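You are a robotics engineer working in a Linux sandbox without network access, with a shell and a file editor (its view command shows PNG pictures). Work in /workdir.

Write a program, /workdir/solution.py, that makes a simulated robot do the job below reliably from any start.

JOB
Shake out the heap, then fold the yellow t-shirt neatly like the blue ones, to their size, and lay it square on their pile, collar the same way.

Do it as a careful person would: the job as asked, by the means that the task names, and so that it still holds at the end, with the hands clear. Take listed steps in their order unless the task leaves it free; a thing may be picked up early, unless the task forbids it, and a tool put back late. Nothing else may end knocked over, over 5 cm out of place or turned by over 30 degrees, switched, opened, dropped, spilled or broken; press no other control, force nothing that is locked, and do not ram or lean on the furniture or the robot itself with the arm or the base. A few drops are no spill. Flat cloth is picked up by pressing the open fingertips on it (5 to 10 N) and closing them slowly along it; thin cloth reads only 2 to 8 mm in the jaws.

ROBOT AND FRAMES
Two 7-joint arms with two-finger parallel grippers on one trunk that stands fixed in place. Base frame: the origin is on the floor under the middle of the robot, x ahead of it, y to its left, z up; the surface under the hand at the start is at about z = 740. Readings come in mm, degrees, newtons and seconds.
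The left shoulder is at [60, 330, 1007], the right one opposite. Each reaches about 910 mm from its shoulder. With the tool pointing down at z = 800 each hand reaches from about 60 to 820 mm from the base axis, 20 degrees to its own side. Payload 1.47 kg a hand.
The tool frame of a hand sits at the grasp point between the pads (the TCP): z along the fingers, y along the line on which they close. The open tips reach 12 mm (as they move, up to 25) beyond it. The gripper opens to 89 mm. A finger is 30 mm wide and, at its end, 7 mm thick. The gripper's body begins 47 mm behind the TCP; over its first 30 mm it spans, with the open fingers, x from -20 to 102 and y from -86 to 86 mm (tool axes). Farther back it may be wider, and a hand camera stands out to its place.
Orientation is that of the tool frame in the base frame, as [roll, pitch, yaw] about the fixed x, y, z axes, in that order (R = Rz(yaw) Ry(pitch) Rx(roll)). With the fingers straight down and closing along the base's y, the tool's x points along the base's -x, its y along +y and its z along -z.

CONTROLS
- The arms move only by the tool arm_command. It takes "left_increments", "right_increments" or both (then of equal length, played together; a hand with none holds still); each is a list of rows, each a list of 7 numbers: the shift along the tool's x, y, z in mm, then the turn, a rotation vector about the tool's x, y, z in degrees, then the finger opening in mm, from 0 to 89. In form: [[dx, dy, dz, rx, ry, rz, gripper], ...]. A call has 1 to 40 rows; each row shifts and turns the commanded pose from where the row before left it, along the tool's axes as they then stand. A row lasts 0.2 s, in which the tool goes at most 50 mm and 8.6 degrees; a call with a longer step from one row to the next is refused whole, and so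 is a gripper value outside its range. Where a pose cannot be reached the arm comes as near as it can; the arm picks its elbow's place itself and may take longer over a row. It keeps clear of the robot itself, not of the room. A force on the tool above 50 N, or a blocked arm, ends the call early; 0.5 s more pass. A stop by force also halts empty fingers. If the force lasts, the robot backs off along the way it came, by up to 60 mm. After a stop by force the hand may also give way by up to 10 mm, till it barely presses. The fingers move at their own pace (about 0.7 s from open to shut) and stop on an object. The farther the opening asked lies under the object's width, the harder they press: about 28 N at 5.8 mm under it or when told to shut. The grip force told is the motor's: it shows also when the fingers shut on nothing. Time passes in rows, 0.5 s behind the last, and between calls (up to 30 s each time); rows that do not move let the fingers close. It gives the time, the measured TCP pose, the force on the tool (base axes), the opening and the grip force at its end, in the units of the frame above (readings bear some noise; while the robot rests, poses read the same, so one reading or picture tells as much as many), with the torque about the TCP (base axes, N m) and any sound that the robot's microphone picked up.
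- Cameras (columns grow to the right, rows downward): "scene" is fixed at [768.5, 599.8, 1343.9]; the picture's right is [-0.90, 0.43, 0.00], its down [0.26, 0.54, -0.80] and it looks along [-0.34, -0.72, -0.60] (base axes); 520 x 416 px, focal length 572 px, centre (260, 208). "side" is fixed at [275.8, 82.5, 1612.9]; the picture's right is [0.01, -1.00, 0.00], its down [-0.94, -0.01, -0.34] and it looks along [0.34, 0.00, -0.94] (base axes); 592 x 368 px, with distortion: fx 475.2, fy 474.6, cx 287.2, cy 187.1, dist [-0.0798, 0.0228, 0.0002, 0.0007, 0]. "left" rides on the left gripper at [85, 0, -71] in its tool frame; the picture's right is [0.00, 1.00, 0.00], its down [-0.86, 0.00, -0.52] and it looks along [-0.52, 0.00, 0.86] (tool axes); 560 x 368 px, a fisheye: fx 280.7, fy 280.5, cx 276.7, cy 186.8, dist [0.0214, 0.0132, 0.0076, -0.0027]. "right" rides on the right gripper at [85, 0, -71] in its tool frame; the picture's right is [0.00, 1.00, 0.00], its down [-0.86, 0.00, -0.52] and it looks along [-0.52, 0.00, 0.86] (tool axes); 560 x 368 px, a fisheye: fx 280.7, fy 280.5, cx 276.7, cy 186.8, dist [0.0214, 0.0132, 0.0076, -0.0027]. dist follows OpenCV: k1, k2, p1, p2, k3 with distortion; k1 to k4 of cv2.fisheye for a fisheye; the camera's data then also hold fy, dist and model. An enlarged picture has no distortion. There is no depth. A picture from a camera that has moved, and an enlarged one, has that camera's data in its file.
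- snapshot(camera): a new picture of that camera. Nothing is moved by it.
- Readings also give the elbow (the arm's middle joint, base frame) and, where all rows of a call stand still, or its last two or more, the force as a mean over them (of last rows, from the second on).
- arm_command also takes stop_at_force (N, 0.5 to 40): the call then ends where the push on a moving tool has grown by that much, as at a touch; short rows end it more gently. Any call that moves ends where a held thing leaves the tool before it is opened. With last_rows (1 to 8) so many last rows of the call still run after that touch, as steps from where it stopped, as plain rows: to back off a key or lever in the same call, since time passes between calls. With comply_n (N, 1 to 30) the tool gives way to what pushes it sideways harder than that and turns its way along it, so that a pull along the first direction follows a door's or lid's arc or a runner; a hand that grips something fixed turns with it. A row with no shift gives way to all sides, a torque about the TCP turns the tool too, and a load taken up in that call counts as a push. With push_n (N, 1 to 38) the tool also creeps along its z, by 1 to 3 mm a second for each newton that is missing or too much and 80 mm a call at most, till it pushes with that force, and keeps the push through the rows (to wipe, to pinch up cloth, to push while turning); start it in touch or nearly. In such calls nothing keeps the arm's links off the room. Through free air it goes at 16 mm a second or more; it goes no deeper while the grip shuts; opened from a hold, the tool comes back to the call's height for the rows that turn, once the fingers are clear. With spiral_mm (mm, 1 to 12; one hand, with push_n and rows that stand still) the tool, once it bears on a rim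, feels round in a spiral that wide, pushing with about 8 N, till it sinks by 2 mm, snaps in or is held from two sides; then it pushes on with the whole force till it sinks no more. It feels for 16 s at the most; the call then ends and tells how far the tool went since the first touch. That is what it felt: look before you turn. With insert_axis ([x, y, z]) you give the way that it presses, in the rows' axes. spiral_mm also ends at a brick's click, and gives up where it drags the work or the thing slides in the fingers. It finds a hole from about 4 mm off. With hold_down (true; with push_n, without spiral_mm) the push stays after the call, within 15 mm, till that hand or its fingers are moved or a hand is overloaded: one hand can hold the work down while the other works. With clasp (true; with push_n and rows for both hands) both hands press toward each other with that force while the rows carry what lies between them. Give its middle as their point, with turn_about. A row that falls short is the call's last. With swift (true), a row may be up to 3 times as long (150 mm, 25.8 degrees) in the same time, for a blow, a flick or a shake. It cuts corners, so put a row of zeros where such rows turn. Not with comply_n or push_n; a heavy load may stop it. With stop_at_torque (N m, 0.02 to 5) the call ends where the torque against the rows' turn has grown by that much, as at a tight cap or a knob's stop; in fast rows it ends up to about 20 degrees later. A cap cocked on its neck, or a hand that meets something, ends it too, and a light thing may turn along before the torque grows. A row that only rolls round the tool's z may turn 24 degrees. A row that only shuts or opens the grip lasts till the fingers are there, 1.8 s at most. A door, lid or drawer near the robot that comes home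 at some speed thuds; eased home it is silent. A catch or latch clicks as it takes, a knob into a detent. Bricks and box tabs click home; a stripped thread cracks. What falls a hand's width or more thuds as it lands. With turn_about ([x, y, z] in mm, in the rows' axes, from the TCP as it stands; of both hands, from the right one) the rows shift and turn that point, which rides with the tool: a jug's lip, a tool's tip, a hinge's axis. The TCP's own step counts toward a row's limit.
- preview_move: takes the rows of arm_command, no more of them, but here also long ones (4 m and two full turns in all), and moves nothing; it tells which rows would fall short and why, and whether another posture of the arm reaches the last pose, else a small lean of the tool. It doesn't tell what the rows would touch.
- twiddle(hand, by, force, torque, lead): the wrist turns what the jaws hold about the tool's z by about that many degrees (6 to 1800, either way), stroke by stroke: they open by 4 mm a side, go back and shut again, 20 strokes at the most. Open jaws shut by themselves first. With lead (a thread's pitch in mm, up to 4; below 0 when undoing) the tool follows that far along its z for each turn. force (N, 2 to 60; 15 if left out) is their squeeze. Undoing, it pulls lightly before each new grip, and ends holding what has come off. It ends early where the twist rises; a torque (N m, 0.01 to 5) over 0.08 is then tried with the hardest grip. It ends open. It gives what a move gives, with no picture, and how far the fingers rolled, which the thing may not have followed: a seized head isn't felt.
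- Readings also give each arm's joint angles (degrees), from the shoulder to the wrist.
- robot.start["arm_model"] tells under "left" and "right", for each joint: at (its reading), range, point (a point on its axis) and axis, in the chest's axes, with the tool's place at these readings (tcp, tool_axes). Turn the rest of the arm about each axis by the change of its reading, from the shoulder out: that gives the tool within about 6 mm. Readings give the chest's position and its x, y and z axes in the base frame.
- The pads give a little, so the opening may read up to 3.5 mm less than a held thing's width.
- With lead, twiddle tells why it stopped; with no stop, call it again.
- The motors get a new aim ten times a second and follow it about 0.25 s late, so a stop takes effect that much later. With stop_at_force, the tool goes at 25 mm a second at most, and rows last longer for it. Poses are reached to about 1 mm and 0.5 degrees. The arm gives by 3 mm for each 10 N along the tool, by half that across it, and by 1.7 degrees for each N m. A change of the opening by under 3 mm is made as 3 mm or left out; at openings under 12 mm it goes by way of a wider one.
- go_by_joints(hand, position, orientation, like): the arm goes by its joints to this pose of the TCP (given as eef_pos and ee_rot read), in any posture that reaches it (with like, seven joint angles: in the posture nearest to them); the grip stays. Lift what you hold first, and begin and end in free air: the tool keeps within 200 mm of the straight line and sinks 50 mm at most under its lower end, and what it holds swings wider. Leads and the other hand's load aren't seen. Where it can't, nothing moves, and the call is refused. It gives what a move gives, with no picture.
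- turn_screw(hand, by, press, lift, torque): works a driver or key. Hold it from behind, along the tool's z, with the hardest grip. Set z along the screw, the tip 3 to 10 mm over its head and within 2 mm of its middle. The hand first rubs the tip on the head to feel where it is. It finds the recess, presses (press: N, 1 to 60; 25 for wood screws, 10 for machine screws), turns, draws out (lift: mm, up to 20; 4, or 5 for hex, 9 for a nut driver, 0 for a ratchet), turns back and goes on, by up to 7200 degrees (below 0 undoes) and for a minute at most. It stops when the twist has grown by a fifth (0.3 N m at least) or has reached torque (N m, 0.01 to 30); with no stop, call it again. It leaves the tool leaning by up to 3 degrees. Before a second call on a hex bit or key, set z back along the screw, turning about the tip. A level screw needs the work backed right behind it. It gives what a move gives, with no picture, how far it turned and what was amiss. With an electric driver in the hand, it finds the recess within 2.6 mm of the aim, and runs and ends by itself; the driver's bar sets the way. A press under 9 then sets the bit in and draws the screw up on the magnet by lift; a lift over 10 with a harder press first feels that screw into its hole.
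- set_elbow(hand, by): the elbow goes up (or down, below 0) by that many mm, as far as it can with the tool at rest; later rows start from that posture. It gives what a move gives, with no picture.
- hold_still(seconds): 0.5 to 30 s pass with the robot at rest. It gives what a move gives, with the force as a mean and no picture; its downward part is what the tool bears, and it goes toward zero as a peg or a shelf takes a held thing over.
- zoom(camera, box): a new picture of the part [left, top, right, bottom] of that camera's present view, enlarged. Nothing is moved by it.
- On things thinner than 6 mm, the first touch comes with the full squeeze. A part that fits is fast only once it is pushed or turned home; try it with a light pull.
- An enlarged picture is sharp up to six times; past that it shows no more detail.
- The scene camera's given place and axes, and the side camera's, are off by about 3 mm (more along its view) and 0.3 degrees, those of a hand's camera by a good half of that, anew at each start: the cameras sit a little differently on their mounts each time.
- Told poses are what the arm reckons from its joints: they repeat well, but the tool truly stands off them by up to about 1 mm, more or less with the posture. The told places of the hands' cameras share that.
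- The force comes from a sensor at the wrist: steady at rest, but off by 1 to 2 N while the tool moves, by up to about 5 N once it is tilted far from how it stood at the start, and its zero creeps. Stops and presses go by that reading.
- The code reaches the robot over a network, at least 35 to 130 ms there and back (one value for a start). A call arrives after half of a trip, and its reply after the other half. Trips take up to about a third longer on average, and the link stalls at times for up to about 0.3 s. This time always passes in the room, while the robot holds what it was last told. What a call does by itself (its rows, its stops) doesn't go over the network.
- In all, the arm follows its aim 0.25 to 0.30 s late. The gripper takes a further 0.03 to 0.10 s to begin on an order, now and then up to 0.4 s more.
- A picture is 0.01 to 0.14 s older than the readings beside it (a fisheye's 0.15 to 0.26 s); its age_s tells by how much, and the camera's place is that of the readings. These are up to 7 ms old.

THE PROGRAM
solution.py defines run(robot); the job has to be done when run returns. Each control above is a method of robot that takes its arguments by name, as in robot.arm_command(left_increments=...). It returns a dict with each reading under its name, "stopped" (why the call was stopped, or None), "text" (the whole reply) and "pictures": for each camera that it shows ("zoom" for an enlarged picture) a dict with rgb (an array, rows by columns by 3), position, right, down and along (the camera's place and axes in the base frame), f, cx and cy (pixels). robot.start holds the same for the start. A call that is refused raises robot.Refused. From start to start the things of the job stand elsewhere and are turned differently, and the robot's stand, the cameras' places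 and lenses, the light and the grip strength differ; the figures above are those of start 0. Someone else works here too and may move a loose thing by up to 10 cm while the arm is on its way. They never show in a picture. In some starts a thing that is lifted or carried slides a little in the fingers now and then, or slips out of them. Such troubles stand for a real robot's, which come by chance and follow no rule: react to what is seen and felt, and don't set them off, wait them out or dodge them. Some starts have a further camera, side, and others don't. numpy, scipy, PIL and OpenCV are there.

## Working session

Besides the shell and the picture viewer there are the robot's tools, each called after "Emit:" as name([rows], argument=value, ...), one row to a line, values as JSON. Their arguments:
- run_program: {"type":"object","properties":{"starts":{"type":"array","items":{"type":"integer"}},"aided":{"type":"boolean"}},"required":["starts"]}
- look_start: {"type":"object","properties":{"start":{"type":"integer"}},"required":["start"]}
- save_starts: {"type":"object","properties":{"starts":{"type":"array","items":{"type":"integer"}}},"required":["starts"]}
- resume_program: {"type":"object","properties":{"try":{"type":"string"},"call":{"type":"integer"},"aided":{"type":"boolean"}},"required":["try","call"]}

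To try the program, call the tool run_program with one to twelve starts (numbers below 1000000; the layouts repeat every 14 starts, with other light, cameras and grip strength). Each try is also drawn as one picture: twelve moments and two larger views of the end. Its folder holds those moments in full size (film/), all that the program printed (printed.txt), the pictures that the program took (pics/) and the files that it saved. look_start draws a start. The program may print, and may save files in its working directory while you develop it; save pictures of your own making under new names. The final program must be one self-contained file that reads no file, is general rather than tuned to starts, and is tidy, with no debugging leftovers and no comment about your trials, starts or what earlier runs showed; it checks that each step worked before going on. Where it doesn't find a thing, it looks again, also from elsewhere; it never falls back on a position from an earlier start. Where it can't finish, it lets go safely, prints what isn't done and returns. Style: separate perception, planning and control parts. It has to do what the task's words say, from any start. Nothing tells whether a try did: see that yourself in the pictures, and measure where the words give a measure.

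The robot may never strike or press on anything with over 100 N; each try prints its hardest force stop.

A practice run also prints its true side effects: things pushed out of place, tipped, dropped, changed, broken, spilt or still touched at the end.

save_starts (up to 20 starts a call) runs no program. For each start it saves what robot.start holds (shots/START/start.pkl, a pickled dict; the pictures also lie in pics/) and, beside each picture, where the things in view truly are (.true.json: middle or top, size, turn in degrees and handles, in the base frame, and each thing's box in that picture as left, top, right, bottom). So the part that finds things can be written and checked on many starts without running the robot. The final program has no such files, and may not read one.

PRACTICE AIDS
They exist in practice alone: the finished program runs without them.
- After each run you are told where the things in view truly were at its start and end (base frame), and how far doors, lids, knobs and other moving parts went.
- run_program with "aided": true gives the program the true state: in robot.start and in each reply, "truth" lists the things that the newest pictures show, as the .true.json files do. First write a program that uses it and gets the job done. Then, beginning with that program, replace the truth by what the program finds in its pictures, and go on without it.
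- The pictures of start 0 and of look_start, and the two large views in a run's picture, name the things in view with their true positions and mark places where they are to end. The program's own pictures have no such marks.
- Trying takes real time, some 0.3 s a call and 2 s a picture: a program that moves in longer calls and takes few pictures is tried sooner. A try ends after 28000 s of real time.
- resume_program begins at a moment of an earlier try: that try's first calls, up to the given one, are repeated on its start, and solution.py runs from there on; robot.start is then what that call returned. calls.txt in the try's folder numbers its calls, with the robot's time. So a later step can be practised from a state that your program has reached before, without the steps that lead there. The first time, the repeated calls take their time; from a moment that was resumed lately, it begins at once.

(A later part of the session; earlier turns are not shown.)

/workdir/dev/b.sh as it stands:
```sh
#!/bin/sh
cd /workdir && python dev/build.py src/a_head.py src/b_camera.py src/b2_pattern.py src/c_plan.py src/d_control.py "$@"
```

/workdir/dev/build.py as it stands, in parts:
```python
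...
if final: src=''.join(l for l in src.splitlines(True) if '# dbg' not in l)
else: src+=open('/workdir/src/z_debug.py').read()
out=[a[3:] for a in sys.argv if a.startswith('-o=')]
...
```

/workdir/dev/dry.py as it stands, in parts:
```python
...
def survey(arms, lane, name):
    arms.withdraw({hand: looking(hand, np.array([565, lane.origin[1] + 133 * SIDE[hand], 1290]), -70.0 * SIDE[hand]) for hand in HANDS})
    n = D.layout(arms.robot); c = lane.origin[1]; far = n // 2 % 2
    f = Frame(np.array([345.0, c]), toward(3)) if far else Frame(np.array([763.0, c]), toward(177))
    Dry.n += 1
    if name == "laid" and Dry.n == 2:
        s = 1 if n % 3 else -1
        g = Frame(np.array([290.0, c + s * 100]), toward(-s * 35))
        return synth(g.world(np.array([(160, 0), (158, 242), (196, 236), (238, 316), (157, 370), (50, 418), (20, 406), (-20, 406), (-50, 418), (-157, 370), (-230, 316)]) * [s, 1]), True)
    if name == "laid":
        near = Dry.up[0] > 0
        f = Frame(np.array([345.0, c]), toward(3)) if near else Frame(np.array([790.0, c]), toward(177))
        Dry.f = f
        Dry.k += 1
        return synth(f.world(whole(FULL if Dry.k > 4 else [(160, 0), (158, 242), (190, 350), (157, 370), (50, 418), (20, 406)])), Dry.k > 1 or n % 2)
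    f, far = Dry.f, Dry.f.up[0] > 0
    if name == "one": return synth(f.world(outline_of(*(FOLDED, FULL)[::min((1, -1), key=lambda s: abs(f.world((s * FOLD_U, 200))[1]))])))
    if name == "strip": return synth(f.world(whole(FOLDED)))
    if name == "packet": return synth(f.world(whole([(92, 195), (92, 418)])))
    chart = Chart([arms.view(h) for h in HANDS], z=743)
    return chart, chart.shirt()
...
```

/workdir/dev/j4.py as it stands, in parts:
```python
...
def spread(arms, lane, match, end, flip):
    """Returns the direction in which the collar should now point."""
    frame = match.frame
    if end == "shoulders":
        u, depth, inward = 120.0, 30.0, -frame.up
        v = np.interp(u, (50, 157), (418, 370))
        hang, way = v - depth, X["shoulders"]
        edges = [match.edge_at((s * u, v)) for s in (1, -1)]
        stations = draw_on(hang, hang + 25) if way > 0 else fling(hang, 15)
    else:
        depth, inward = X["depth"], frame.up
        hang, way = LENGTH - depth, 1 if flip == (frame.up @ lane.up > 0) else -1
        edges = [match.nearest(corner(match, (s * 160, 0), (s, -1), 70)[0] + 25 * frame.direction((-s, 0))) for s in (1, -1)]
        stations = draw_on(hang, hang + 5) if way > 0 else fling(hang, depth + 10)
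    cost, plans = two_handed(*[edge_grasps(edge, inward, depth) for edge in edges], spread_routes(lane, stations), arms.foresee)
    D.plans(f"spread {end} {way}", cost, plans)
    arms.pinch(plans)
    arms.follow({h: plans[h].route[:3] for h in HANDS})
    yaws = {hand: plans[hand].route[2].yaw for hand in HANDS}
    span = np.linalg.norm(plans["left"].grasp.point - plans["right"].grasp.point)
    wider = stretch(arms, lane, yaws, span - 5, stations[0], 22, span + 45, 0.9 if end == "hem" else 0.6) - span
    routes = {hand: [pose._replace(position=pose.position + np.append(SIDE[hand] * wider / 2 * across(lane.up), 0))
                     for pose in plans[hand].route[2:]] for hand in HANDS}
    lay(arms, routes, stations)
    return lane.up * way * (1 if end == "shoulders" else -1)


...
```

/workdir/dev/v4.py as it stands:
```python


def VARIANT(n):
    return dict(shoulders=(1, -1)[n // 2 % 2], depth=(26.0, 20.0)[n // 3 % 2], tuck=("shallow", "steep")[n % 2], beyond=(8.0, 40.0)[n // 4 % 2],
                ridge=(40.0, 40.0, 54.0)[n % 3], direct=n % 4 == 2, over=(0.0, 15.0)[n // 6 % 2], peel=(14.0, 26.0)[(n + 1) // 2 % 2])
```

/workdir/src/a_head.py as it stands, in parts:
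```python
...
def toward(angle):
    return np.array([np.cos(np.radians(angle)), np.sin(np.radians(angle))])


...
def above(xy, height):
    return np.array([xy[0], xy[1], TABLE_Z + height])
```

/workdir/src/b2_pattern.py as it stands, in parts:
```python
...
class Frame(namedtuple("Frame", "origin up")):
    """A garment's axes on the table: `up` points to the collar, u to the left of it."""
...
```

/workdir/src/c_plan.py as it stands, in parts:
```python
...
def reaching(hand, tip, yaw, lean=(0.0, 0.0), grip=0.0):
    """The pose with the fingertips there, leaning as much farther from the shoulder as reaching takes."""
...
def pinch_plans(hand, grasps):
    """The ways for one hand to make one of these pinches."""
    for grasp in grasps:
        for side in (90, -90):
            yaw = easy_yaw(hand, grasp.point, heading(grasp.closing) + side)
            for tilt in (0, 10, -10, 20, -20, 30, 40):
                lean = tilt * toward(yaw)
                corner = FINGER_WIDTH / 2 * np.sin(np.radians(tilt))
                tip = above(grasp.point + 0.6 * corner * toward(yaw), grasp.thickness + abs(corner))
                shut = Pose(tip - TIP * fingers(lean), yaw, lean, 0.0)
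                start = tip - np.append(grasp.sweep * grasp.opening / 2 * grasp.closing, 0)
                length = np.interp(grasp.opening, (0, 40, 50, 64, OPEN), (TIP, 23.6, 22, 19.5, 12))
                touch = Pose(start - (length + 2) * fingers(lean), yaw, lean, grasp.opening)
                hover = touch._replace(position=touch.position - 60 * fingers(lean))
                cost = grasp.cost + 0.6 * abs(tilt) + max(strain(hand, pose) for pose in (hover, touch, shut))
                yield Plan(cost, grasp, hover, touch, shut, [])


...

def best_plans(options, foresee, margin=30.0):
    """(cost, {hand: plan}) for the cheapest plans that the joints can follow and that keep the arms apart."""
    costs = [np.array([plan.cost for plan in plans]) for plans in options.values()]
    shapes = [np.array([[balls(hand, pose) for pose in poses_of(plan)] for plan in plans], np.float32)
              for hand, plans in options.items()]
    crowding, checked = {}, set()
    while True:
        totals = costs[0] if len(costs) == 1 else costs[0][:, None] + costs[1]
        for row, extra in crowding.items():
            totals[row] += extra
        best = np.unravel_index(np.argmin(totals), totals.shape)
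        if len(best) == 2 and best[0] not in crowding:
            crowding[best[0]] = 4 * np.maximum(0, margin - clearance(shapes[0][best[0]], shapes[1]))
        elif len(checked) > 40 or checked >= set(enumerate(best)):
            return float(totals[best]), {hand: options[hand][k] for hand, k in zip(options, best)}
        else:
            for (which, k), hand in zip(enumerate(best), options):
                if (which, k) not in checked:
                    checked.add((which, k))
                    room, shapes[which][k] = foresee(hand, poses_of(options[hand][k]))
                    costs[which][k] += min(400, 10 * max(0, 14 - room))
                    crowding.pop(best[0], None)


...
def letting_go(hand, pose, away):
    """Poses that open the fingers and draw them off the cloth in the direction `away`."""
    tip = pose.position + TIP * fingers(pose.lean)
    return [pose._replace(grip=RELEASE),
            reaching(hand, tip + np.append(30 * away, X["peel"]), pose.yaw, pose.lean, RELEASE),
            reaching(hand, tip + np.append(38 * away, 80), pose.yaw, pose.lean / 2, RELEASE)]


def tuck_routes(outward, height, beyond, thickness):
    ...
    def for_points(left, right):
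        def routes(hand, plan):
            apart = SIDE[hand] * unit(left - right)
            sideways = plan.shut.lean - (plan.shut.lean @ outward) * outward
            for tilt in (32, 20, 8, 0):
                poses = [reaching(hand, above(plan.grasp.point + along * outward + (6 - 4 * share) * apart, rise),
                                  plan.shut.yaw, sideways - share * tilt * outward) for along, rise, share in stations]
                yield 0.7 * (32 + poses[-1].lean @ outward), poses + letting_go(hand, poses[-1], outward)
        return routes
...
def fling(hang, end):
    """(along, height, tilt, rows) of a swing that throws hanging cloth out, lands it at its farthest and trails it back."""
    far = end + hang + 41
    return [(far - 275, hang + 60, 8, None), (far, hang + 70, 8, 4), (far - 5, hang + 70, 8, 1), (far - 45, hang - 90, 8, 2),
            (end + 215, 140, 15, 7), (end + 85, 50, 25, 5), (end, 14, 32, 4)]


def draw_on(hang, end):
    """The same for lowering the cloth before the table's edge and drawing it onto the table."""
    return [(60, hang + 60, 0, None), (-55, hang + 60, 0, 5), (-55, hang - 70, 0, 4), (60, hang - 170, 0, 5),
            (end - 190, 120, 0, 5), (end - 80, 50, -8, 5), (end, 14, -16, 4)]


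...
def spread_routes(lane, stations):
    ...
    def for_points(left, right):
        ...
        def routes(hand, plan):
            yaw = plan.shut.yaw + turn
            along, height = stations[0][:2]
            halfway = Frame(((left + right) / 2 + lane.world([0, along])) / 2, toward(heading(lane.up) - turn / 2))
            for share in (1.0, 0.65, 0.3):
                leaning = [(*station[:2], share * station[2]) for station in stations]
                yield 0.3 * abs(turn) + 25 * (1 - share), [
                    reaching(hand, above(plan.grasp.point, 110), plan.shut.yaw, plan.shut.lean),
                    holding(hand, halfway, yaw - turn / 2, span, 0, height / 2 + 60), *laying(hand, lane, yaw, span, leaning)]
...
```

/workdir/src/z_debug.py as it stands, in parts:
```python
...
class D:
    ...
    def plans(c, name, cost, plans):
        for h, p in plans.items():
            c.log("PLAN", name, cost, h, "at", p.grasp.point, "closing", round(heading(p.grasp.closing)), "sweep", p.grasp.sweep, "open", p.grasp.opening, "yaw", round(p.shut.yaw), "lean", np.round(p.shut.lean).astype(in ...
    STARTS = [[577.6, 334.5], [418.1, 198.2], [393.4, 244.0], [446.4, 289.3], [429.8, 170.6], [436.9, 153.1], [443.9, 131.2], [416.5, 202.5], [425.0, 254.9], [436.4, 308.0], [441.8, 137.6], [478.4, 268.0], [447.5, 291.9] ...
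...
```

```bash
cd /workdir; python - <<'E'
s=open('src/c_plan.py').read()
s=s.replace('''            for tilt in (32, 20, 8, 0):
                poses = [reaching(hand, above(plan.grasp.point + along * outward + (6 - 4 * share) * apart, rise),
                                  plan.shut.yaw, sideways - share * tilt * outward) for along, rise, share in stations]
                yield 0.7 * (32 + poses[-1].lean @ outward), poses + letting_go(hand, poses[-1], outward)''','''            for tilt, dodge in ((32, 0), (32, 18), (20, 0), (20, 18), (8, 0), (8, 18), (0, 0)):
                poses = [reaching(hand, above(plan.grasp.point + along * outward + (6 - 4 * share) * apart, rise), plan.shut.yaw,
                                  sideways - share * (tilt * outward + dodge * apart)) for along, rise, share in stations]
                yield 0.7 * (32 + poses[-1].lean @ outward) + 0.3 * dodge, poses + letting_go(hand, poses[-1], outward)''')
s=s.replace("def best_plans(options, foresee, margin=30.0)","def best_plans(options, foresee, margin=15.0)")
s=s.replace("cost = grasp.cost + 0.6 * abs(tilt) +","cost = grasp.cost + 0.4 * abs(tilt) + 0.015 * tilt ** 2 +")
s=s.replace("len(checked) > 40","len(checked) > 60")
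open('src/c_plan.py','w').write(s)
s=open('dev/dry.py').read()
s=s.replace("Frame(np.array([790.0, c]), toward(177))","Frame(np.array([758.0, c]), toward(177))")
open('dev/dry.py','w').write(s)
s=open('dev/j4.py').read()
s=s.replace("draw_on(hang, hang + 5)","draw_on(hang, hang)")
open('dev/j4.py','w').write(s)
s=open('src/z_debug.py').read()
s=s.replace('np.round(p.route[-1].lean).astype(int) if p.route','np.round(p.route[-3].lean).astype(int) if len(p.route) > 2')
open('src/z_debug.py','w').write(s)
E
dev/b.sh dev/j4.py dev/v4.py dev/dry.py; for n in 0 1 2 4 ; do echo == $n; timeout 300 python dev/fake.py $n 2>&1 | tail -8; grep -E "PLAN|SETBACK" tmp/fake/log.txt | cut -c1-210; done
```

```text
== 0
  12.7     1s PLAN spread shoulders 1 77 left at [519,269] closing -145 sweep 1 open 42 yaw -55 lean [0,0] cost 10.39 end lean [-4,-3]
  12.7     1s PLAN spread shoulders 1 77 right at [651,78] closing -175 sweep 1 open 42 yaw 95 lean [-2,20] cost 66 end lean [3,8]
  36.1     2s PLAN spread hem 1 1.78 left at [364,206] closing 3 sweep 1 open 38 yaw -87 lean [0,0] cost 0.89 end lean [-1,-3]
  36.1     2s PLAN spread hem 1 1.78 right at [378,-64] closing 3 sweep 1 open 38 yaw 93 lean [0,0] cost 0.89 end lean [4,8]
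  59.1     4s PLAN side 30 left at [380,13.18] closing 87 sweep 1 open 40 yaw -3 lean [10,-1] cost 10.9 end lean [30,31]
  59.1     4s PLAN side 30 right at [733,-4.95] closing 87 sweep 1 open 40 yaw -3 lean [20,-1] cost 19.4 end lean [4,32]
  74.6     9s PLAN side 118 left at [739,147] closing -93 sweep 1 open 40 yaw -3 lean [20,-1] cost 14 end lean [18,-33]
  74.6     9s PLAN side 118 right at [388,166] closing -93 sweep 1 open 40 yaw -3 lean [40,-2] cost 62 end lean [58,-11]
  90.3    15s PLAN half 25 left at [557,145] closing 177 sweep 1 open 40 yaw 87 lean [-1,-20] cost 14 end lean [-33,-18]
  90.3    15s PLAN half 25 right at [550,16.89] closing 177 sweep 1 open 40 yaw 87 lean [1,10] cost 10.9 end lean [-30,30]
 107.8    16s PLAN stack 24 left at [532,82] closing 177 sweep 1 open 44 yaw 87 lean [0,0] cost 24 end lean [36,0]
== 1
reach 48.6 right 25 [ 372. -191.  777.] [  7.  -2.   8. 161. -76.   5. 173.]
reach 53.7 right 25 [ 338. -191.  859.] [ 39. -28. -12. 165. -19.  35. 133.]
  12.7     1s PLAN spread shoulders 1 46 left at [651,-32] closing 130 sweep 1 open 42 yaw 40 lean [8,6] cost 36 end lean [1,-6]
  12.7     1s PLAN spread shoulders 1 46 right at [521,-224] closing 145 sweep 1 open 42 yaw 55 lean [0,0] cost 10.31 end lean [-2,4]
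  36.7     3s PLAN spread hem -1 54 left at [364,110] closing 18 sweep 1 open 38 yaw -72 lean [3,-10] cost 29 end lean [21,0]
  36.7     3s PLAN spread hem -1 54 right at [378,-160] closing 3 sweep 1 open 38 yaw -87 lean [1,-10] cost 25 end lean [21,0]
  59.9     7s PLAN side 25 left at [715,71] closing -87 sweep 1 open 40 yaw 3 lean [10,1] cost 5.5 end lean [12,-31]
  59.9     7s PLAN side 25 right at [363,52] closing -87 sweep 1 open 40 yaw 3 lean [20,1] cost 19.4 end lean [40,-30]
  75.6    11s PLAN side 50 left at [371,-100] closing 93 sweep 1 open 40 yaw 3 lean [20,1] cost 36 end lean [20,1]
  75.6    11s PLAN side 50 right at [723,-81] closing 93 sweep 1 open 40 yaw 3 lean [20,1] cost 14 end lean [18,33]
  91.1    22s PLAN half 50 left at [547,50] closing 3 sweep 1 open 40 yaw -87 lean [1,-10] cost 22 end lean [9,-10]
  91.1    22s PLAN half 50 right at [553,-78] closing 3 sweep 1 open 40 yaw -87 lean [-1,20] cost 28 end lean [18,39]
 108.2    23s PLAN stack 25 left at [570,-12.74] closing 3 sweep 1 open 44 yaw -87 lean [0,0] cost 25 end lean [12,3]
== 2
reach 24.2 left 129 [347. 219. 775.] [  79. -110. -114.  179. -147.  100.  173.]
reach 29.3 left 60 [315. 219. 858.] [ 103. -112.  -66.  168.  -89.  116.  173.]
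  12.7     3s PLAN spread shoulders -1 77 left at [651,64] closing 160 sweep 1 open 42 yaw 70 lean [3,9] cost 49 end lean [32,0]
  12.7     3s PLAN spread shoulders -1 77 right at [518,-130] closing 145 sweep 1 open 42 yaw 55 lean [0,0] cost 28 end lean [10,0]
  35.7     5s PLAN spread hem -1 97 left at [738,208] closing -168 sweep 1 open 38 yaw -78 lean [0,0] cost 65 end lean [32,0]
  35.7     5s PLAN spread hem -1 97 right at [726,-63] closing 177 sweep 1 open 38 yaw 87 lean [1,20] cost 32 end lean [10,0]
  58.3     8s PLAN side 42 left at [371,1.88] closing 93 sweep 1 open 54 yaw 3 lean [20,1] cost 28 end lean [37,22]
  58.3     8s PLAN side 42 right at [722,21] closing 93 sweep 1 open 54 yaw 3 lean [20,1] cost 14 end lean [18,33]
  73.8    12s PLAN side 42 left at [715,159] closing -87 sweep 1 open 54 yaw 3 lean [10,1] cost 5.5 end lean [12,-31]
  73.8    12s PLAN side 42 right at [363,140] closing -87 sweep 1 open 54 yaw 3 lean [20,1] cost 36 end lean [38,-6]
  89.3    12s PLAN stack 29 left at [557,81] closing 3 sweep 1 open 54 yaw -87 lean [0,0] cost 29 end lean [12,2]
== 4
  12.7     1s PLAN spread shoulders 1 46 left at [651,-32] closing 130 sweep 1 open 42 yaw 40 lean [8,6] cost 36 end lean [1,-6]
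  12.7     1s PLAN spread shoulders 1 46 right at [521,-224] closing 145 sweep 1 open 42 yaw 55 lean [0,0] cost 10.31 end lean [-2,4]
  36.7     2s PLAN spread hem 1 1.78 left at [358,110] closing 3 sweep 1 open 32 yaw -87 lean [0,0] cost 0.89 end lean [4,-6]
  36.7     2s PLAN spread hem 1 1.78 right at [372,-160] closing 3 sweep 1 open 32 yaw 93 lean [0,0] cost 0.89 end lean [1,4]
  59.7     6s PLAN side 72 left at [739,52] closing -93 sweep 1 open 40 yaw -3 lean [20,-1] cost 14 end lean [18,-33]
  59.7     6s PLAN side 72 right at [388,70] closing -93 sweep 1 open 40 yaw -3 lean [30,-2] cost 48 end lean [48,-10]
  75.8    10s PLAN side 42 left at [380,-81] closing 87 sweep 1 open 40 yaw -3 lean [20,-1] cost 36 end lean [38,6]
  75.8    10s PLAN side 42 right at [732,-100] closing 87 sweep 1 open 40 yaw -3 lean [10,-1] cost 5.5 end lean [12,31]
  91.3    17s PLAN half 37 left at [557,50] closing 177 sweep 1 open 40 yaw 87 lean [-1,-20] cost 32 end lean [-34,-36]
  91.3    17s PLAN half 37 right at [550,-78] closing 177 sweep 1 open 40 yaw 87 lean [1,10] cost 5.5 end lean [-31,12]
 109.0    18s PLAN stack 15.65 left at [532,-12.72] closing 177 sweep 1 open 44 yaw -93 lean [0,0] cost 15.65 end lean [32,-16]
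```

```bash
cd /workdir; cat dev/kin.py; python dev/fake.py 1 >/dev/null; python - <<'E'
import json,numpy as np
for l in open('/workdir/tmp/fake/joints.txt'):
    r=json.loads(l)
    if 34<r[0]<56: print(r[0],np.round(r[5]),np.round(r[6]),np.round(r[8]))
print()
for n in (7,8,3):
  for l in open(f'/workdir/runs/013_start{n}/joints.txt'):
    r=json.loads(l)
    if r[1][0]<400 and r[5][0]<400 and r[1][2]<790: print(n,r[0],np.round(r[1]),np.round(r[4]),np.round(r[5]),np.round(r[8]))
E
```

```text
import sys,pickle; sys.path.insert(0,'/workdir/dev')
from lib0 import *
s0=pickle.load(open('/workdir/shots/0/start.pkl','rb'))
class Arm:
    def __init__(s,m,chest):
        s.at=np.array(m['at']); s.rng=np.array(m['range']); s.pt=np.array(m['point'])+chest; s.ax=np.array(m['axis']); s.ax/=np.linalg.norm(s.ax,axis=1,keepdims=True)
        s.tcp=np.array(m['tcp'])+chest; s.R=np.array(m['tool_axes']).T
    def fk(s,q):
        R=np.eye(3); t=np.zeros(3); P=[];A=[]
        for i in range(7):
            P.append(R@s.pt[i]+t); A.append(R@s.ax[i])
            Q=Rot.from_rotvec(s.ax[i]*np.radians(q[i]-s.at[i])).as_matrix()
            t=t+R@(s.pt[i]-Q@s.pt[i]); R=R@Q
        return R@s.tcp+t,R@s.R,np.array(P),np.array(A)
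    def ik(s,p,R,q=None,it=150):
        q=np.array(s.at if q is None else q,float)
        for _ in range(it):
            t,S,P,A=s.fk(q)
            e=np.r_[p-t,200*Rot.from_matrix(R@S.T).as_rotvec()]
            if np.linalg.norm(e)<0.5: break
            J=np.vstack([np.cross(A,t-P).T,200*A.T])
            n=np.linalg.norm(e)
            if n>60: e=e*60/n
            q=np.clip(q+np.degrees(J.T@np.linalg.solve(J@J.T+400*np.eye(6),e)),s.rng[:,0]+2,s.rng[:,1]-2)
        t,S,_,_=s.fk(q)
        return q,np.linalg.norm(np.r_[p-t,200*Rot.from_matrix(R@S.T).as_rotvec()])
ARMS={h:Arm(s0['arm_model'][h],np.array(s0['chest position'])) for h in HANDS}
if __name__=='__main__':
    for h in HANDS:
        print(h,ARMS[h].fk(np.zeros(7)))
    a=ARMS['left']
    for nm,p,R in [('hi',[450,0,1450],frame([1,-1,0],[0,0,1])),('hi2',[450,0,1450],frame([1,-1,0],[0,0,-1])),('hi3',[450,100,1400],frame([1,-1,-1],[0,0,-1])),('down',[450,100,1250],DOWN),('down',[450,100,1200],DOWN)]:
        print(nm,a.ik(np.array(p,float),R))
35.8 [ 544. -215. 1197.] [180. -17.  70.] [ 25.   1. -19.  81.  16.  90. -63.]
36.7 [ 544. -215. 1197.] [180. -17.  70.] [ 25.   1. -19.  81.  16.  90. -63.]
39.0 [ 358. -147.  830.] [180. -10. -87.] [ 20.  -6.  15. 147. -10.  44. 130.]
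40.1 [ 359. -158.  771.] [180. -10. -87.] [ 19.   4.  14. 150. -18.  33. 135.]
42.2 [ 378. -157.  771.] [180. -10. -87.] [ 18.   6.  13. 147. -19.  33. 135.]
45.1 [ 537. -160. 1217.] [-175.   -0.  -90.] [ 15.  10.   7.  64.  -3. 101. 111.]
45.8 [ 536. -158. 1217.] [-172.   -0.  -90.] [ 15.   7.   7.  69.  -4.  97. 111.]
46.5 [ 536. -169. 1217.] [-172.   -0.  -90.] [ 14.   6.   7.  70.  -4.  96. 110.]
47.2 [ 536. -180. 1217.] [-172.   -0.  -90.] [ 13.   5.   6.  72.  -3.  96. 109.]
47.9 [ 536. -191. 1217.] [-172.   -0.  -90.] [ 12.   4.   6.  73.  -3.  96. 107.]
48.6 [ 537. -191. 1217.] [-175.   -0.  -90.] [ 12.   7.   5.  67.  -2. 100. 107.]
53.7 [ 372. -191.  777.] [-159.   -0.  -90.] [  7.  -2.   8. 161. -76.   5. 173.]
55.0 [ 338. -191.  859.] [-170.   -0.  -90.] [ 39. -28. -12. 165. -19.  35. 133.]

7 105.2 [396.  92. 772.] [114.  29. -68. 159.  -9. -10. 124.] [ 397. -144.  771.] [  33.    6.   -5.  151. -110.   15.   44.]
7 136.3 [362. 105. 772.] [ 68.   4. -30. 153. -98.  17.  57.] [ 362. -155.  772.] [123.  26. -78. 172.  -4. -19. 176.]
7 196.2 [351.  59. 775.] [ 15.   9.  23. 146.  38.  27.  69.] [330. -71. 771.] [ 16.   6.  27. 149.  -7.  26. 116.]
7 198.4 [368.  50. 771.] [ 15.  12.  22. 142.  35.  26.  70.] [348. -63. 768.] [ 16.  10.  26. 145.  -9.  26. 117.]
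8 111.8 [361. 197. 772.] [  17.   -3.    4.  160. -123.   13.   52.] [361. -57. 773.] [125.  30. -73. 157. -20.  -5. 169.]
8 174.0 [350. 148. 772.] [  6.   1.  26. 155.  -0.  24.  99.] [367.   5. 773.] [ 26.  16.  19. 135.   9.  26. 103.]
8 176.3 [368. 140. 772.] [  6.   4.  26. 151.  -4.  25. 102.] [385.  15. 770.] [ 26.  20.  18. 131.   7.  27. 104.]
3 108.8 [396. 182. 773.] [108.  43. -86. 164. -54. -31. 164.] [397. -44. 772.] [ 98.  22. -57. 144. -70.   4.  43.]
3 142.2 [360. 205. 772.] [  30.   -3.  -11.  161. -124.   14.   63.] [361. -66. 771.] [ 70.   8. -26. 149. -90.  18.  59.]
```

```bash
cd /workdir; python - <<'E'
s=open('src/c_plan.py').read()
s=s.replace("(end + 215, 140, 15, 7), (end + 85, 50, 25, 5), (end, 14, 32, 4)]","(end + 215, 140, 12, 7), (end + 85, 50, 18, 5), (end, 14, min(24, 10 + 0.4 * end), 4)]")
s=s.replace("for share in (1.0, 0.65, 0.3):","for share in (1.0, 0.5):")
open('src/c_plan.py','w').write(s)
E
dev/b.sh dev/j4.py dev/v4.py dev/dry.py; for n in 1 2 3; do echo == $n; timeout 300 python dev/fake.py $n 2>&1 | tail -8; grep -E "PLAN spread|SETBACK" tmp/fake/log.txt | cut -c1-210; done; dev/b.sh dev/j4.py dev/v4.py
```

```text
== 1
  12.7     1s PLAN spread shoulders 1 46 left at [651,-32] closing 130 sweep 1 open 42 yaw 40 lean [8,6] cost 36 end lean [1,-6]
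  12.7     1s PLAN spread shoulders 1 46 right at [521,-224] closing 145 sweep 1 open 42 yaw 55 lean [0,0] cost 10.31 end lean [-2,4]
  36.7     2s PLAN spread hem -1 62 left at [364,110] closing -12 sweep 1 open 38 yaw 78 lean [-2,-10] cost 33 end lean [12,0]
  36.7     2s PLAN spread hem -1 62 right at [378,-160] closing 18 sweep 1 open 38 yaw 108 lean [-6,19] cost 29 end lean [24,0]
== 2
  12.7     1s PLAN spread shoulders -1 61 left at [651,64] closing 145 sweep 1 open 42 yaw 55 lean [0,0] cost 26 end lean [8,0]
  12.7     1s PLAN spread shoulders -1 61 right at [518,-130] closing 145 sweep 1 open 42 yaw 55 lean [0,0] cost 23 end lean [8,0]
  35.5     3s PLAN spread hem -1 118 left at [738,208] closing 177 sweep 1 open 38 yaw 87 lean [0,0] cost 73 end lean [12,0]
  35.5     3s PLAN spread hem -1 118 right at [726,-63] closing 177 sweep 1 open 38 yaw 87 lean [1,20] cost 27 end lean [12,0]
== 3
  12.7     2s PLAN spread shoulders -1 126 left at [519,269] closing -145 sweep 1 open 42 yaw -55 lean [0,0] cost 23 end lean [8,0]
  12.7     2s PLAN spread shoulders -1 126 right at [651,78] closing -175 sweep 1 open 42 yaw 95 lean [-2,20] cost 79 end lean [8,0]
  34.7     2s PLAN spread hem 1 47 left at [744,207] closing -168 sweep 1 open 32 yaw -78 lean [2,-10] cost 21 end lean [-1,-3]
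  34.7     2s PLAN spread hem 1 47 right at [732,-64] closing 177 sweep 1 open 32 yaw 87 lean [2,30] cost 26 end lean [6,9]
```

Emit:
run_program(starts=[0,1,2,3,4,5,6,7,8,9,10,11], aided=true)

```text
start 0: the program crashed; ended at 237 s after 114 calls; force stops 0; side effects: cook tee is still touched; picture: runs/014_start0/film.png
truly, at the start (base frame, mm): yellow t-shirt middle [554.0, 148.0, 775.0], its own corners (two of the hem, then the upper outer ends) [[562.0, 192.0, 741.0], [582.0, 142.0, 742.0], [564.0, 33.0, 741.0], [497.0, 188.0, 741.0]], the middle of its top edge [554.0, 119.0, 796.0], 18% lying open; napkin middle [619.0, -275.0, 753.0], its own corners [[577.0, -242.0, 741.0], [625.0, -181.0, 743.0], [789.0, -252.0, 741.0], [544.0, -397.0, 741.0]], 41% lying open; folded blue t-shirt middle [651.0, 537.0, 779.0], turned -70.0 degrees; folded blue t-shirt middle [660.0, 546.0, 758.0], turned -72.0 degrees; white laundry board middle [655.0, 543.0, 744.0], turned -71.0 degrees
truly, at the end (base frame, mm): yellow t-shirt middle [572.0, 69.0, 748.0], its own corners (two of the hem, then the upper outer ends) [[346.0, 106.0, 742.0], [350.0, 34.0, 742.0], [676.0, 10.0, 741.0], [678.0, 56.0, 752.0]], the middle of its top edge [758.0, 76.0, 751.0], 52% lying open; folded blue t-shirt middle [651.0, 537.0, 779.0], turned -70.0 degrees; folded blue t-shirt middle [660.0, 546.0, 758.0], turned -72.0 degrees; white laundry board middle [655.0, 543.0, 744.0], turned -71.0 degrees
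Traceback (most recent call last):
  File "solution.py", line 1018, in run
    fold_side(arms, match, -first, 4.0)
    ~~~~~~~~~^^^^^^^^^^^^^^^^^^^^^^^^^^
  File "solution.py", line 898, in fold_side
    tuck(arms, points, frame.direction((s, 0)), 150.0, beyond, 8.0, "side")
    ~~~~^^^^^^^^^^^^^^^^^^^^^^^^^^^^^^^^^^^^^^^^^^^^^^^^^^^^^^^^^^^^^^^^^^^
  File "solution.py", line 891, in tuck
    arms.follow({h: plans[h].route[5:] for h in HANDS}, step=28.0)
    ~~~~~~~~~~~^^^^^^^^^^^^^^^^^^^^^^^^^^^^^^^^^^^^^^^^^^^^^^^^^^^
  File "solution.py", line 655, in follow
    self.move(legs, **options)
    ~~~~~~~~~^^^^^^^^^^^^^^^^^
  File "solution.py", line 646, in move
    raise Setback(self.reading["stopped"] or "a hand fell short")
<run_path>.Setback: a hand fell short

start 1: the program ran to its end; ended at 249 s after 126 calls; force stops 0; side effects: none; picture: runs/014_start1/film.png
truly, at the start (base frame, mm): yellow t-shirt middle [558.0, 44.0, 772.0], its own corners (two of the hem, then the upper outer ends) [[479.0, 40.0, 741.0], [551.0, 49.0, 741.0], [607.0, -54.0, 741.0], [503.0, 121.0, 741.0]], the middle of its top edge [642.0, 22.0, 745.0], 20% lying open; folded blue t-shirt middle [610.0, 383.0, 779.0], turned -75.0 degrees; napkin middle [620.0, -375.0, 753.0], its own corners [[577.0, -342.0, 741.0], [625.0, -281.0, 743.0], [789.0, -352.0, 741.0], [544.0, -497.0, 741.0]], 41% lying open; folded blue t-shirt middle [620.0, 395.0, 758.0], turned -78.0 degrees; white laundry board middle [614.0, 388.0, 744.0], turned -76.0 degrees
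truly, at the end (base frame, mm): yellow t-shirt middle [629.0, 391.0, 804.0], its own corners (two of the hem, then the upper outer ends) [[726.0, 436.0, 796.0], [646.0, 374.0, 791.0], [716.0, 372.0, 791.0], [676.0, 437.0, 790.0]], the middle of its top edge [736.0, 369.0, 817.0], 30% lying open; folded blue t-shirt middle [610.0, 383.0, 779.0], turned -75.0 degrees; folded blue t-shirt middle [620.0, 395.0, 758.0], turned -78.0 degrees; white laundry board middle [614.0, 388.0, 744.0], turned -76.0 degrees

start 2: the program ran to its end; ended at 229 s after 109 calls; force stops 0; side effects: none; picture: runs/014_start2/film.png
truly, at the start (base frame, mm): yellow t-shirt middle [555.0, 148.0, 775.0], its own corners (two of the hem, then the upper outer ends) [[562.0, 192.0, 741.0], [582.0, 142.0, 742.0], [564.0, 32.0, 741.0], [497.0, 188.0, 741.0]], the middle of its top edge [554.0, 118.0, 796.0], 18% lying open; napkin middle [619.0, -275.0, 753.0], its own corners [[577.0, -243.0, 741.0], [625.0, -181.0, 743.0], [789.0, -253.0, 741.0], [544.0, -397.0, 741.0]], 41% lying open
truly, at the end (base frame, mm): yellow t-shirt middle [581.0, 75.0, 747.0], its own corners (two of the hem, then the upper outer ends) [[382.0, 214.0, 759.0], [386.0, -53.0, 751.0], [724.0, -51.0, 752.0], [702.0, 171.0, 758.0]], the middle of its top edge [765.0, 67.0, 742.0], 76% lying open

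start 3: the program ran to its end; ended at 216 s after 111 calls; force stops 0; side effects: none; picture: runs/014_start3/film.png
truly, at the start (base frame, mm): yellow t-shirt middle [555.0, 148.0, 775.0], its own corners (two of the hem, then the upper outer ends) [[562.0, 192.0, 741.0], [582.0, 142.0, 742.0], [564.0, 32.0, 741.0], [497.0, 188.0, 741.0]], the middle of its top edge [554.0, 118.0, 796.0], 18% lying open; folded blue t-shirt middle [589.0, 570.0, 779.0], turned -78.0 degrees; folded blue t-shirt middle [600.0, 582.0, 758.0], turned -80.0 degrees; white laundry board middle [594.0, 575.0, 744.0], turned -79.0 degrees; napkin middle [619.0, -275.0, 753.0], its own corners [[577.0, -243.0, 741.0], [625.0, -181.0, 743.0], [789.0, -253.0, 741.0], [544.0, -397.0, 741.0]], 41% lying open
truly, at the end (base frame, mm): yellow t-shirt middle [616.0, 582.0, 805.0], its own corners (two of the hem, then the upper outer ends) [[636.0, 615.0, 795.0], [655.0, 535.0, 794.0], [712.0, 506.0, 761.0], [677.0, 661.0, 789.0]], the middle of its top edge [704.0, 611.0, 783.0], 29% lying open; folded blue t-shirt middle [589.0, 570.0, 779.0], turned -78.0 degrees; folded blue t-shirt middle [600.0, 582.0, 758.0], turned -80.0 degrees; white laundry board middle [594.0, 575.0, 744.0], turned -79.0 degrees

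start 4: the program ran to its end; ended at 240 s after 127 calls; force stops 0; side effects: none; picture: runs/014_start4/film.png
truly, at the start (base frame, mm): yellow t-shirt middle [552.0, 26.0, 772.0], its own corners (two of the hem, then the upper outer ends) [[631.0, 31.0, 741.0], [559.0, 22.0, 741.0], [503.0, 124.0, 741.0], [607.0, -51.0, 741.0]], the middle of its top edge [468.0, 48.0, 745.0], 20% lying open; napkin middle [620.0, -375.0, 753.0], its own corners [[577.0, -342.0, 741.0], [625.0, -281.0, 743.0], [789.0, -352.0, 741.0], [544.0, -497.0, 741.0]], 41% lying open; folded blue t-shirt middle [562.0, 430.0, 779.0], turned -116.0 degrees; folded blue t-shirt middle [571.0, 434.0, 758.0], turned -118.0 degrees; white laundry board middle [569.0, 431.0, 744.0], turned -117.0 degrees
truly, at the end (base frame, mm): yellow t-shirt middle [579.0, 425.0, 805.0], its own corners (two of the hem, then the upper outer ends) [[636.0, 428.0, 799.0], [587.0, 366.0, 791.0], [649.0, 328.0, 786.0], [700.0, 453.0, 763.0]], the middle of its top edge [656.0, 343.0, 790.0], 29% lying open; folded blue t-shirt middle [562.0, 430.0, 779.0], turned -116.0 degrees; folded blue t-shirt middle [571.0, 434.0, 758.0], turned -118.0 degrees; white laundry board middle [569.0, 432.0, 744.0], turned -117.0 degrees

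start 5: the program ran to its end; ended at 247 s after 127 calls; force stops 0; side effects: none; picture: runs/014_start5/film.png
truly, at the start (base frame, mm): yellow t-shirt middle [558.0, 44.0, 772.0], its own corners (two of the hem, then the upper outer ends) [[479.0, 40.0, 741.0], [551.0, 49.0, 741.0], [607.0, -54.0, 741.0], [503.0, 121.0, 741.0]], the middle of its top edge [642.0, 22.0, 745.0], 20% lying open; napkin middle [620.0, -375.0, 753.0], its own corners [[577.0, -342.0, 741.0], [625.0, -281.0, 743.0], [789.0, -352.0, 741.0], [544.0, -497.0, 741.0]], 41% lying open; folded blue t-shirt middle [624.0, 468.0, 779.0], turned -112.0 degrees; folded blue t-shirt middle [633.0, 472.0, 758.0], turned -115.0 degrees; white laundry board middle [630.0, 470.0, 744.0], turned -113.0 degrees
truly, at the end (base frame, mm): yellow t-shirt middle [646.0, 463.0, 803.0], its own corners (two of the hem, then the upper outer ends) [[683.0, 490.0, 791.0], [700.0, 470.0, 800.0], [673.0, 339.0, 758.0], [736.0, 526.0, 764.0]], the middle of its top edge [732.0, 417.0, 785.0], 32% lying open; folded blue t-shirt middle [624.0, 468.0, 779.0], turned -112.0 degrees; folded blue t-shirt middle [633.0, 472.0, 758.0], turned -115.0 degrees; white laundry board middle [630.0, 470.0, 744.0], turned -113.0 degrees

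start 6: the program ran to its end; ended at 238 s after 114 calls; force stops 0; side effects: none; picture: runs/014_start6/film.png
truly, at the start (base frame, mm): yellow t-shirt middle [552.0, 26.0, 772.0], its own corners (two of the hem, then the upper outer ends) [[631.0, 31.0, 741.0], [559.0, 22.0, 741.0], [503.0, 124.0, 741.0], [607.0, -51.0, 741.0]], the middle of its top edge [468.0, 48.0, 745.0], 20% lying open; napkin middle [620.0, -375.0, 753.0], its own corners [[577.0, -342.0, 741.0], [625.0, -281.0, 743.0], [789.0, -352.0, 741.0], [544.0, -497.0, 741.0]], 41% lying open; folded blue t-shirt middle [550.0, 471.0, 779.0], turned -73.0 degrees; folded blue t-shirt middle [559.0, 483.0, 758.0], turned -76.0 degrees; white laundry board middle [554.0, 477.0, 744.0], turned -75.0 degrees
truly, at the end (base frame, mm): yellow t-shirt middle [438.0, -67.0, 751.0], its own corners (two of the hem, then the upper outer ends) [[409.0, -294.0, 750.0], [602.0, -62.0, 747.0], [389.0, 213.0, 748.0], [411.0, -270.0, 743.0]], the middle of its top edge [441.0, -27.0, 766.0], 39% lying open

start 7: the program ran to its end; ended at 276 s after 141 calls; force stops 0; side effects: none; picture: runs/014_start7/film.png
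truly, at the start (base frame, mm): yellow t-shirt middle [552.0, 26.0, 772.0], its own corners (two of the hem, then the upper outer ends) [[631.0, 31.0, 741.0], [559.0, 22.0, 741.0], [503.0, 124.0, 741.0], [607.0, -51.0, 741.0]], the middle of its top edge [468.0, 48.0, 745.0], 20% lying open; napkin middle [620.0, -375.0, 753.0], its own corners [[577.0, -342.0, 741.0], [625.0, -281.0, 743.0], [789.0, -352.0, 741.0], [544.0, -497.0, 741.0]], 41% lying open; folded blue t-shirt middle [570.0, 446.0, 779.0], turned -74.0 degrees; folded blue t-shirt middle [580.0, 458.0, 758.0], turned -77.0 degrees; white laundry board middle [574.0, 452.0, 744.0], turned -75.0 degrees
truly, at the end (base frame, mm): yellow t-shirt middle [585.0, 450.0, 798.0], its own corners (two of the hem, then the upper outer ends) [[621.0, 464.0, 794.0], [621.0, 412.0, 791.0], [688.0, 373.0, 750.0], [594.0, 563.0, 766.0]], the middle of its top edge [688.0, 469.0, 800.0], 34% lying open; folded blue t-shirt middle [570.0, 446.0, 779.0], turned -74.0 degrees; folded blue t-shirt middle [580.0, 458.0, 758.0], turned -77.0 degrees; white laundry board middle [574.0, 452.0, 744.0], turned -75.0 degrees

start 8: the program ran to its end; ended at 233 s after 119 calls; force stops 0; side effects: none; picture: runs/014_start8/film.png
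truly, at the start (base frame, mm): yellow t-shirt middle [555.0, 148.0, 775.0], its own corners (two of the hem, then the upper outer ends) [[562.0, 192.0, 741.0], [582.0, 142.0, 742.0], [564.0, 32.0, 741.0], [497.0, 188.0, 741.0]], the middle of its top edge [554.0, 118.0, 796.0], 18% lying open; napkin middle [619.0, -275.0, 753.0], its own corners [[577.0, -243.0, 741.0], [625.0, -181.0, 743.0], [789.0, -253.0, 741.0], [544.0, -397.0, 741.0]], 41% lying open; folded blue t-shirt middle [548.0, 568.0, 779.0], turned -95.0 degrees
truly, at the end (base frame, mm): yellow t-shirt middle [632.0, 97.0, 748.0], its own corners (two of the hem, then the upper outer ends) [[452.0, 244.0, 753.0], [745.0, 189.0, 747.0], [658.0, -142.0, 745.0], [649.0, 289.0, 748.0]], the middle of its top edge [758.0, 66.0, 742.0], 54% lying open

start 9: the program ran to its end; ended at 234 s after 112 calls; force stops 0; side effects: none; picture: runs/014_start9/film.png
truly, at the start (base frame, mm): yellow t-shirt middle [555.0, 148.0, 775.0], its own corners (two of the hem, then the upper outer ends) [[562.0, 192.0, 741.0], [582.0, 142.0, 742.0], [564.0, 32.0, 741.0], [497.0, 188.0, 741.0]], the middle of its top edge [554.0, 118.0, 796.0], 18% lying open; napkin middle [619.0, -275.0, 753.0], its own corners [[577.0, -243.0, 741.0], [625.0, -181.0, 743.0], [789.0, -253.0, 741.0], [544.0, -397.0, 741.0]], 41% lying open; folded blue t-shirt middle [600.0, 553.0, 779.0], turned -77.0 degrees; folded blue t-shirt middle [611.0, 565.0, 758.0], turned -80.0 degrees; white laundry board middle [605.0, 559.0, 744.0], turned -78.0 degrees
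truly, at the end (base frame, mm): yellow t-shirt middle [612.0, 559.0, 804.0], its own corners (two of the hem, then the upper outer ends) [[650.0, 593.0, 791.0], [651.0, 528.0, 791.0], [733.0, 514.0, 758.0], [697.0, 647.0, 781.0]], the middle of its top edge [711.0, 568.0, 791.0], 30% lying open; folded blue t-shirt middle [600.0, 553.0, 779.0], turned -77.0 degrees; folded blue t-shirt middle [611.0, 565.0, 758.0], turned -80.0 degrees; white laundry board middle [605.0, 559.0, 744.0], turned -78.0 degrees

start 10: the program ran to its end; ended at 211 s after 115 calls; force stops 0; side effects: none; picture: runs/014_start10/film.png
truly, at the start (base frame, mm): yellow t-shirt middle [558.0, 44.0, 772.0], its own corners (two of the hem, then the upper outer ends) [[479.0, 40.0, 741.0], [551.0, 49.0, 741.0], [607.0, -54.0, 741.0], [503.0, 121.0, 741.0]], the middle of its top edge [642.0, 22.0, 745.0], 20% lying open; napkin middle [620.0, -375.0, 753.0], its own corners [[577.0, -342.0, 741.0], [625.0, -281.0, 743.0], [789.0, -352.0, 741.0], [544.0, -497.0, 741.0]], 41% lying open; folded blue t-shirt middle [649.0, 329.0, 779.0], turned -62.0 degrees; folded blue t-shirt middle [655.0, 333.0, 758.0], turned -64.0 degrees; white laundry board middle [651.0, 335.0, 744.0], turned -63.0 degrees
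truly, at the end (base frame, mm): yellow t-shirt middle [654.0, 334.0, 804.0], its own corners (two of the hem, then the upper outer ends) [[658.0, 414.0, 792.0], [686.0, 287.0, 791.0], [762.0, 369.0, 796.0], [648.0, 469.0, 750.0]], the middle of its top edge [745.0, 364.0, 813.0], 29% lying open; folded blue t-shirt middle [649.0, 329.0, 779.0], turned -62.0 degrees; folded blue t-shirt middle [655.0, 333.0, 758.0], turned -64.0 degrees; white laundry board middle [651.0, 335.0, 744.0], turned -63.0 degrees

start 11: the program ran to its end; ended at 245 s after 127 calls; force stops 0; side effects: none; picture: runs/014_start11/film.png
truly, at the start (base frame, mm): yellow t-shirt middle [555.0, 148.0, 775.0], its own corners (two of the hem, then the upper outer ends) [[562.0, 192.0, 741.0], [582.0, 142.0, 742.0], [564.0, 32.0, 741.0], [497.0, 188.0, 741.0]], the middle of its top edge [554.0, 118.0, 796.0], 18% lying open; folded blue t-shirt middle [629.0, 478.0, 779.0], turned -79.0 degrees; folded blue t-shirt middle [640.0, 490.0, 758.0], turned -82.0 degrees; white laundry board middle [633.0, 483.0, 744.0], turned -81.0 degrees
truly, at the end (base frame, mm): yellow t-shirt middle [644.0, 485.0, 802.0], its own corners (two of the hem, then the upper outer ends) [[694.0, 504.0, 796.0], [653.0, 480.0, 791.0], [746.0, 428.0, 758.0], [692.0, 587.0, 765.0]], the middle of its top edge [744.0, 496.0, 785.0], 31% lying open; folded blue t-shirt middle [629.0, 478.0, 779.0], turned -79.0 degrees; folded blue t-shirt middle [640.0, 490.0, 758.0], turned -82.0 degrees; white laundry board middle [633.0, 483.0, 744.0], turned -81.0 degrees
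```

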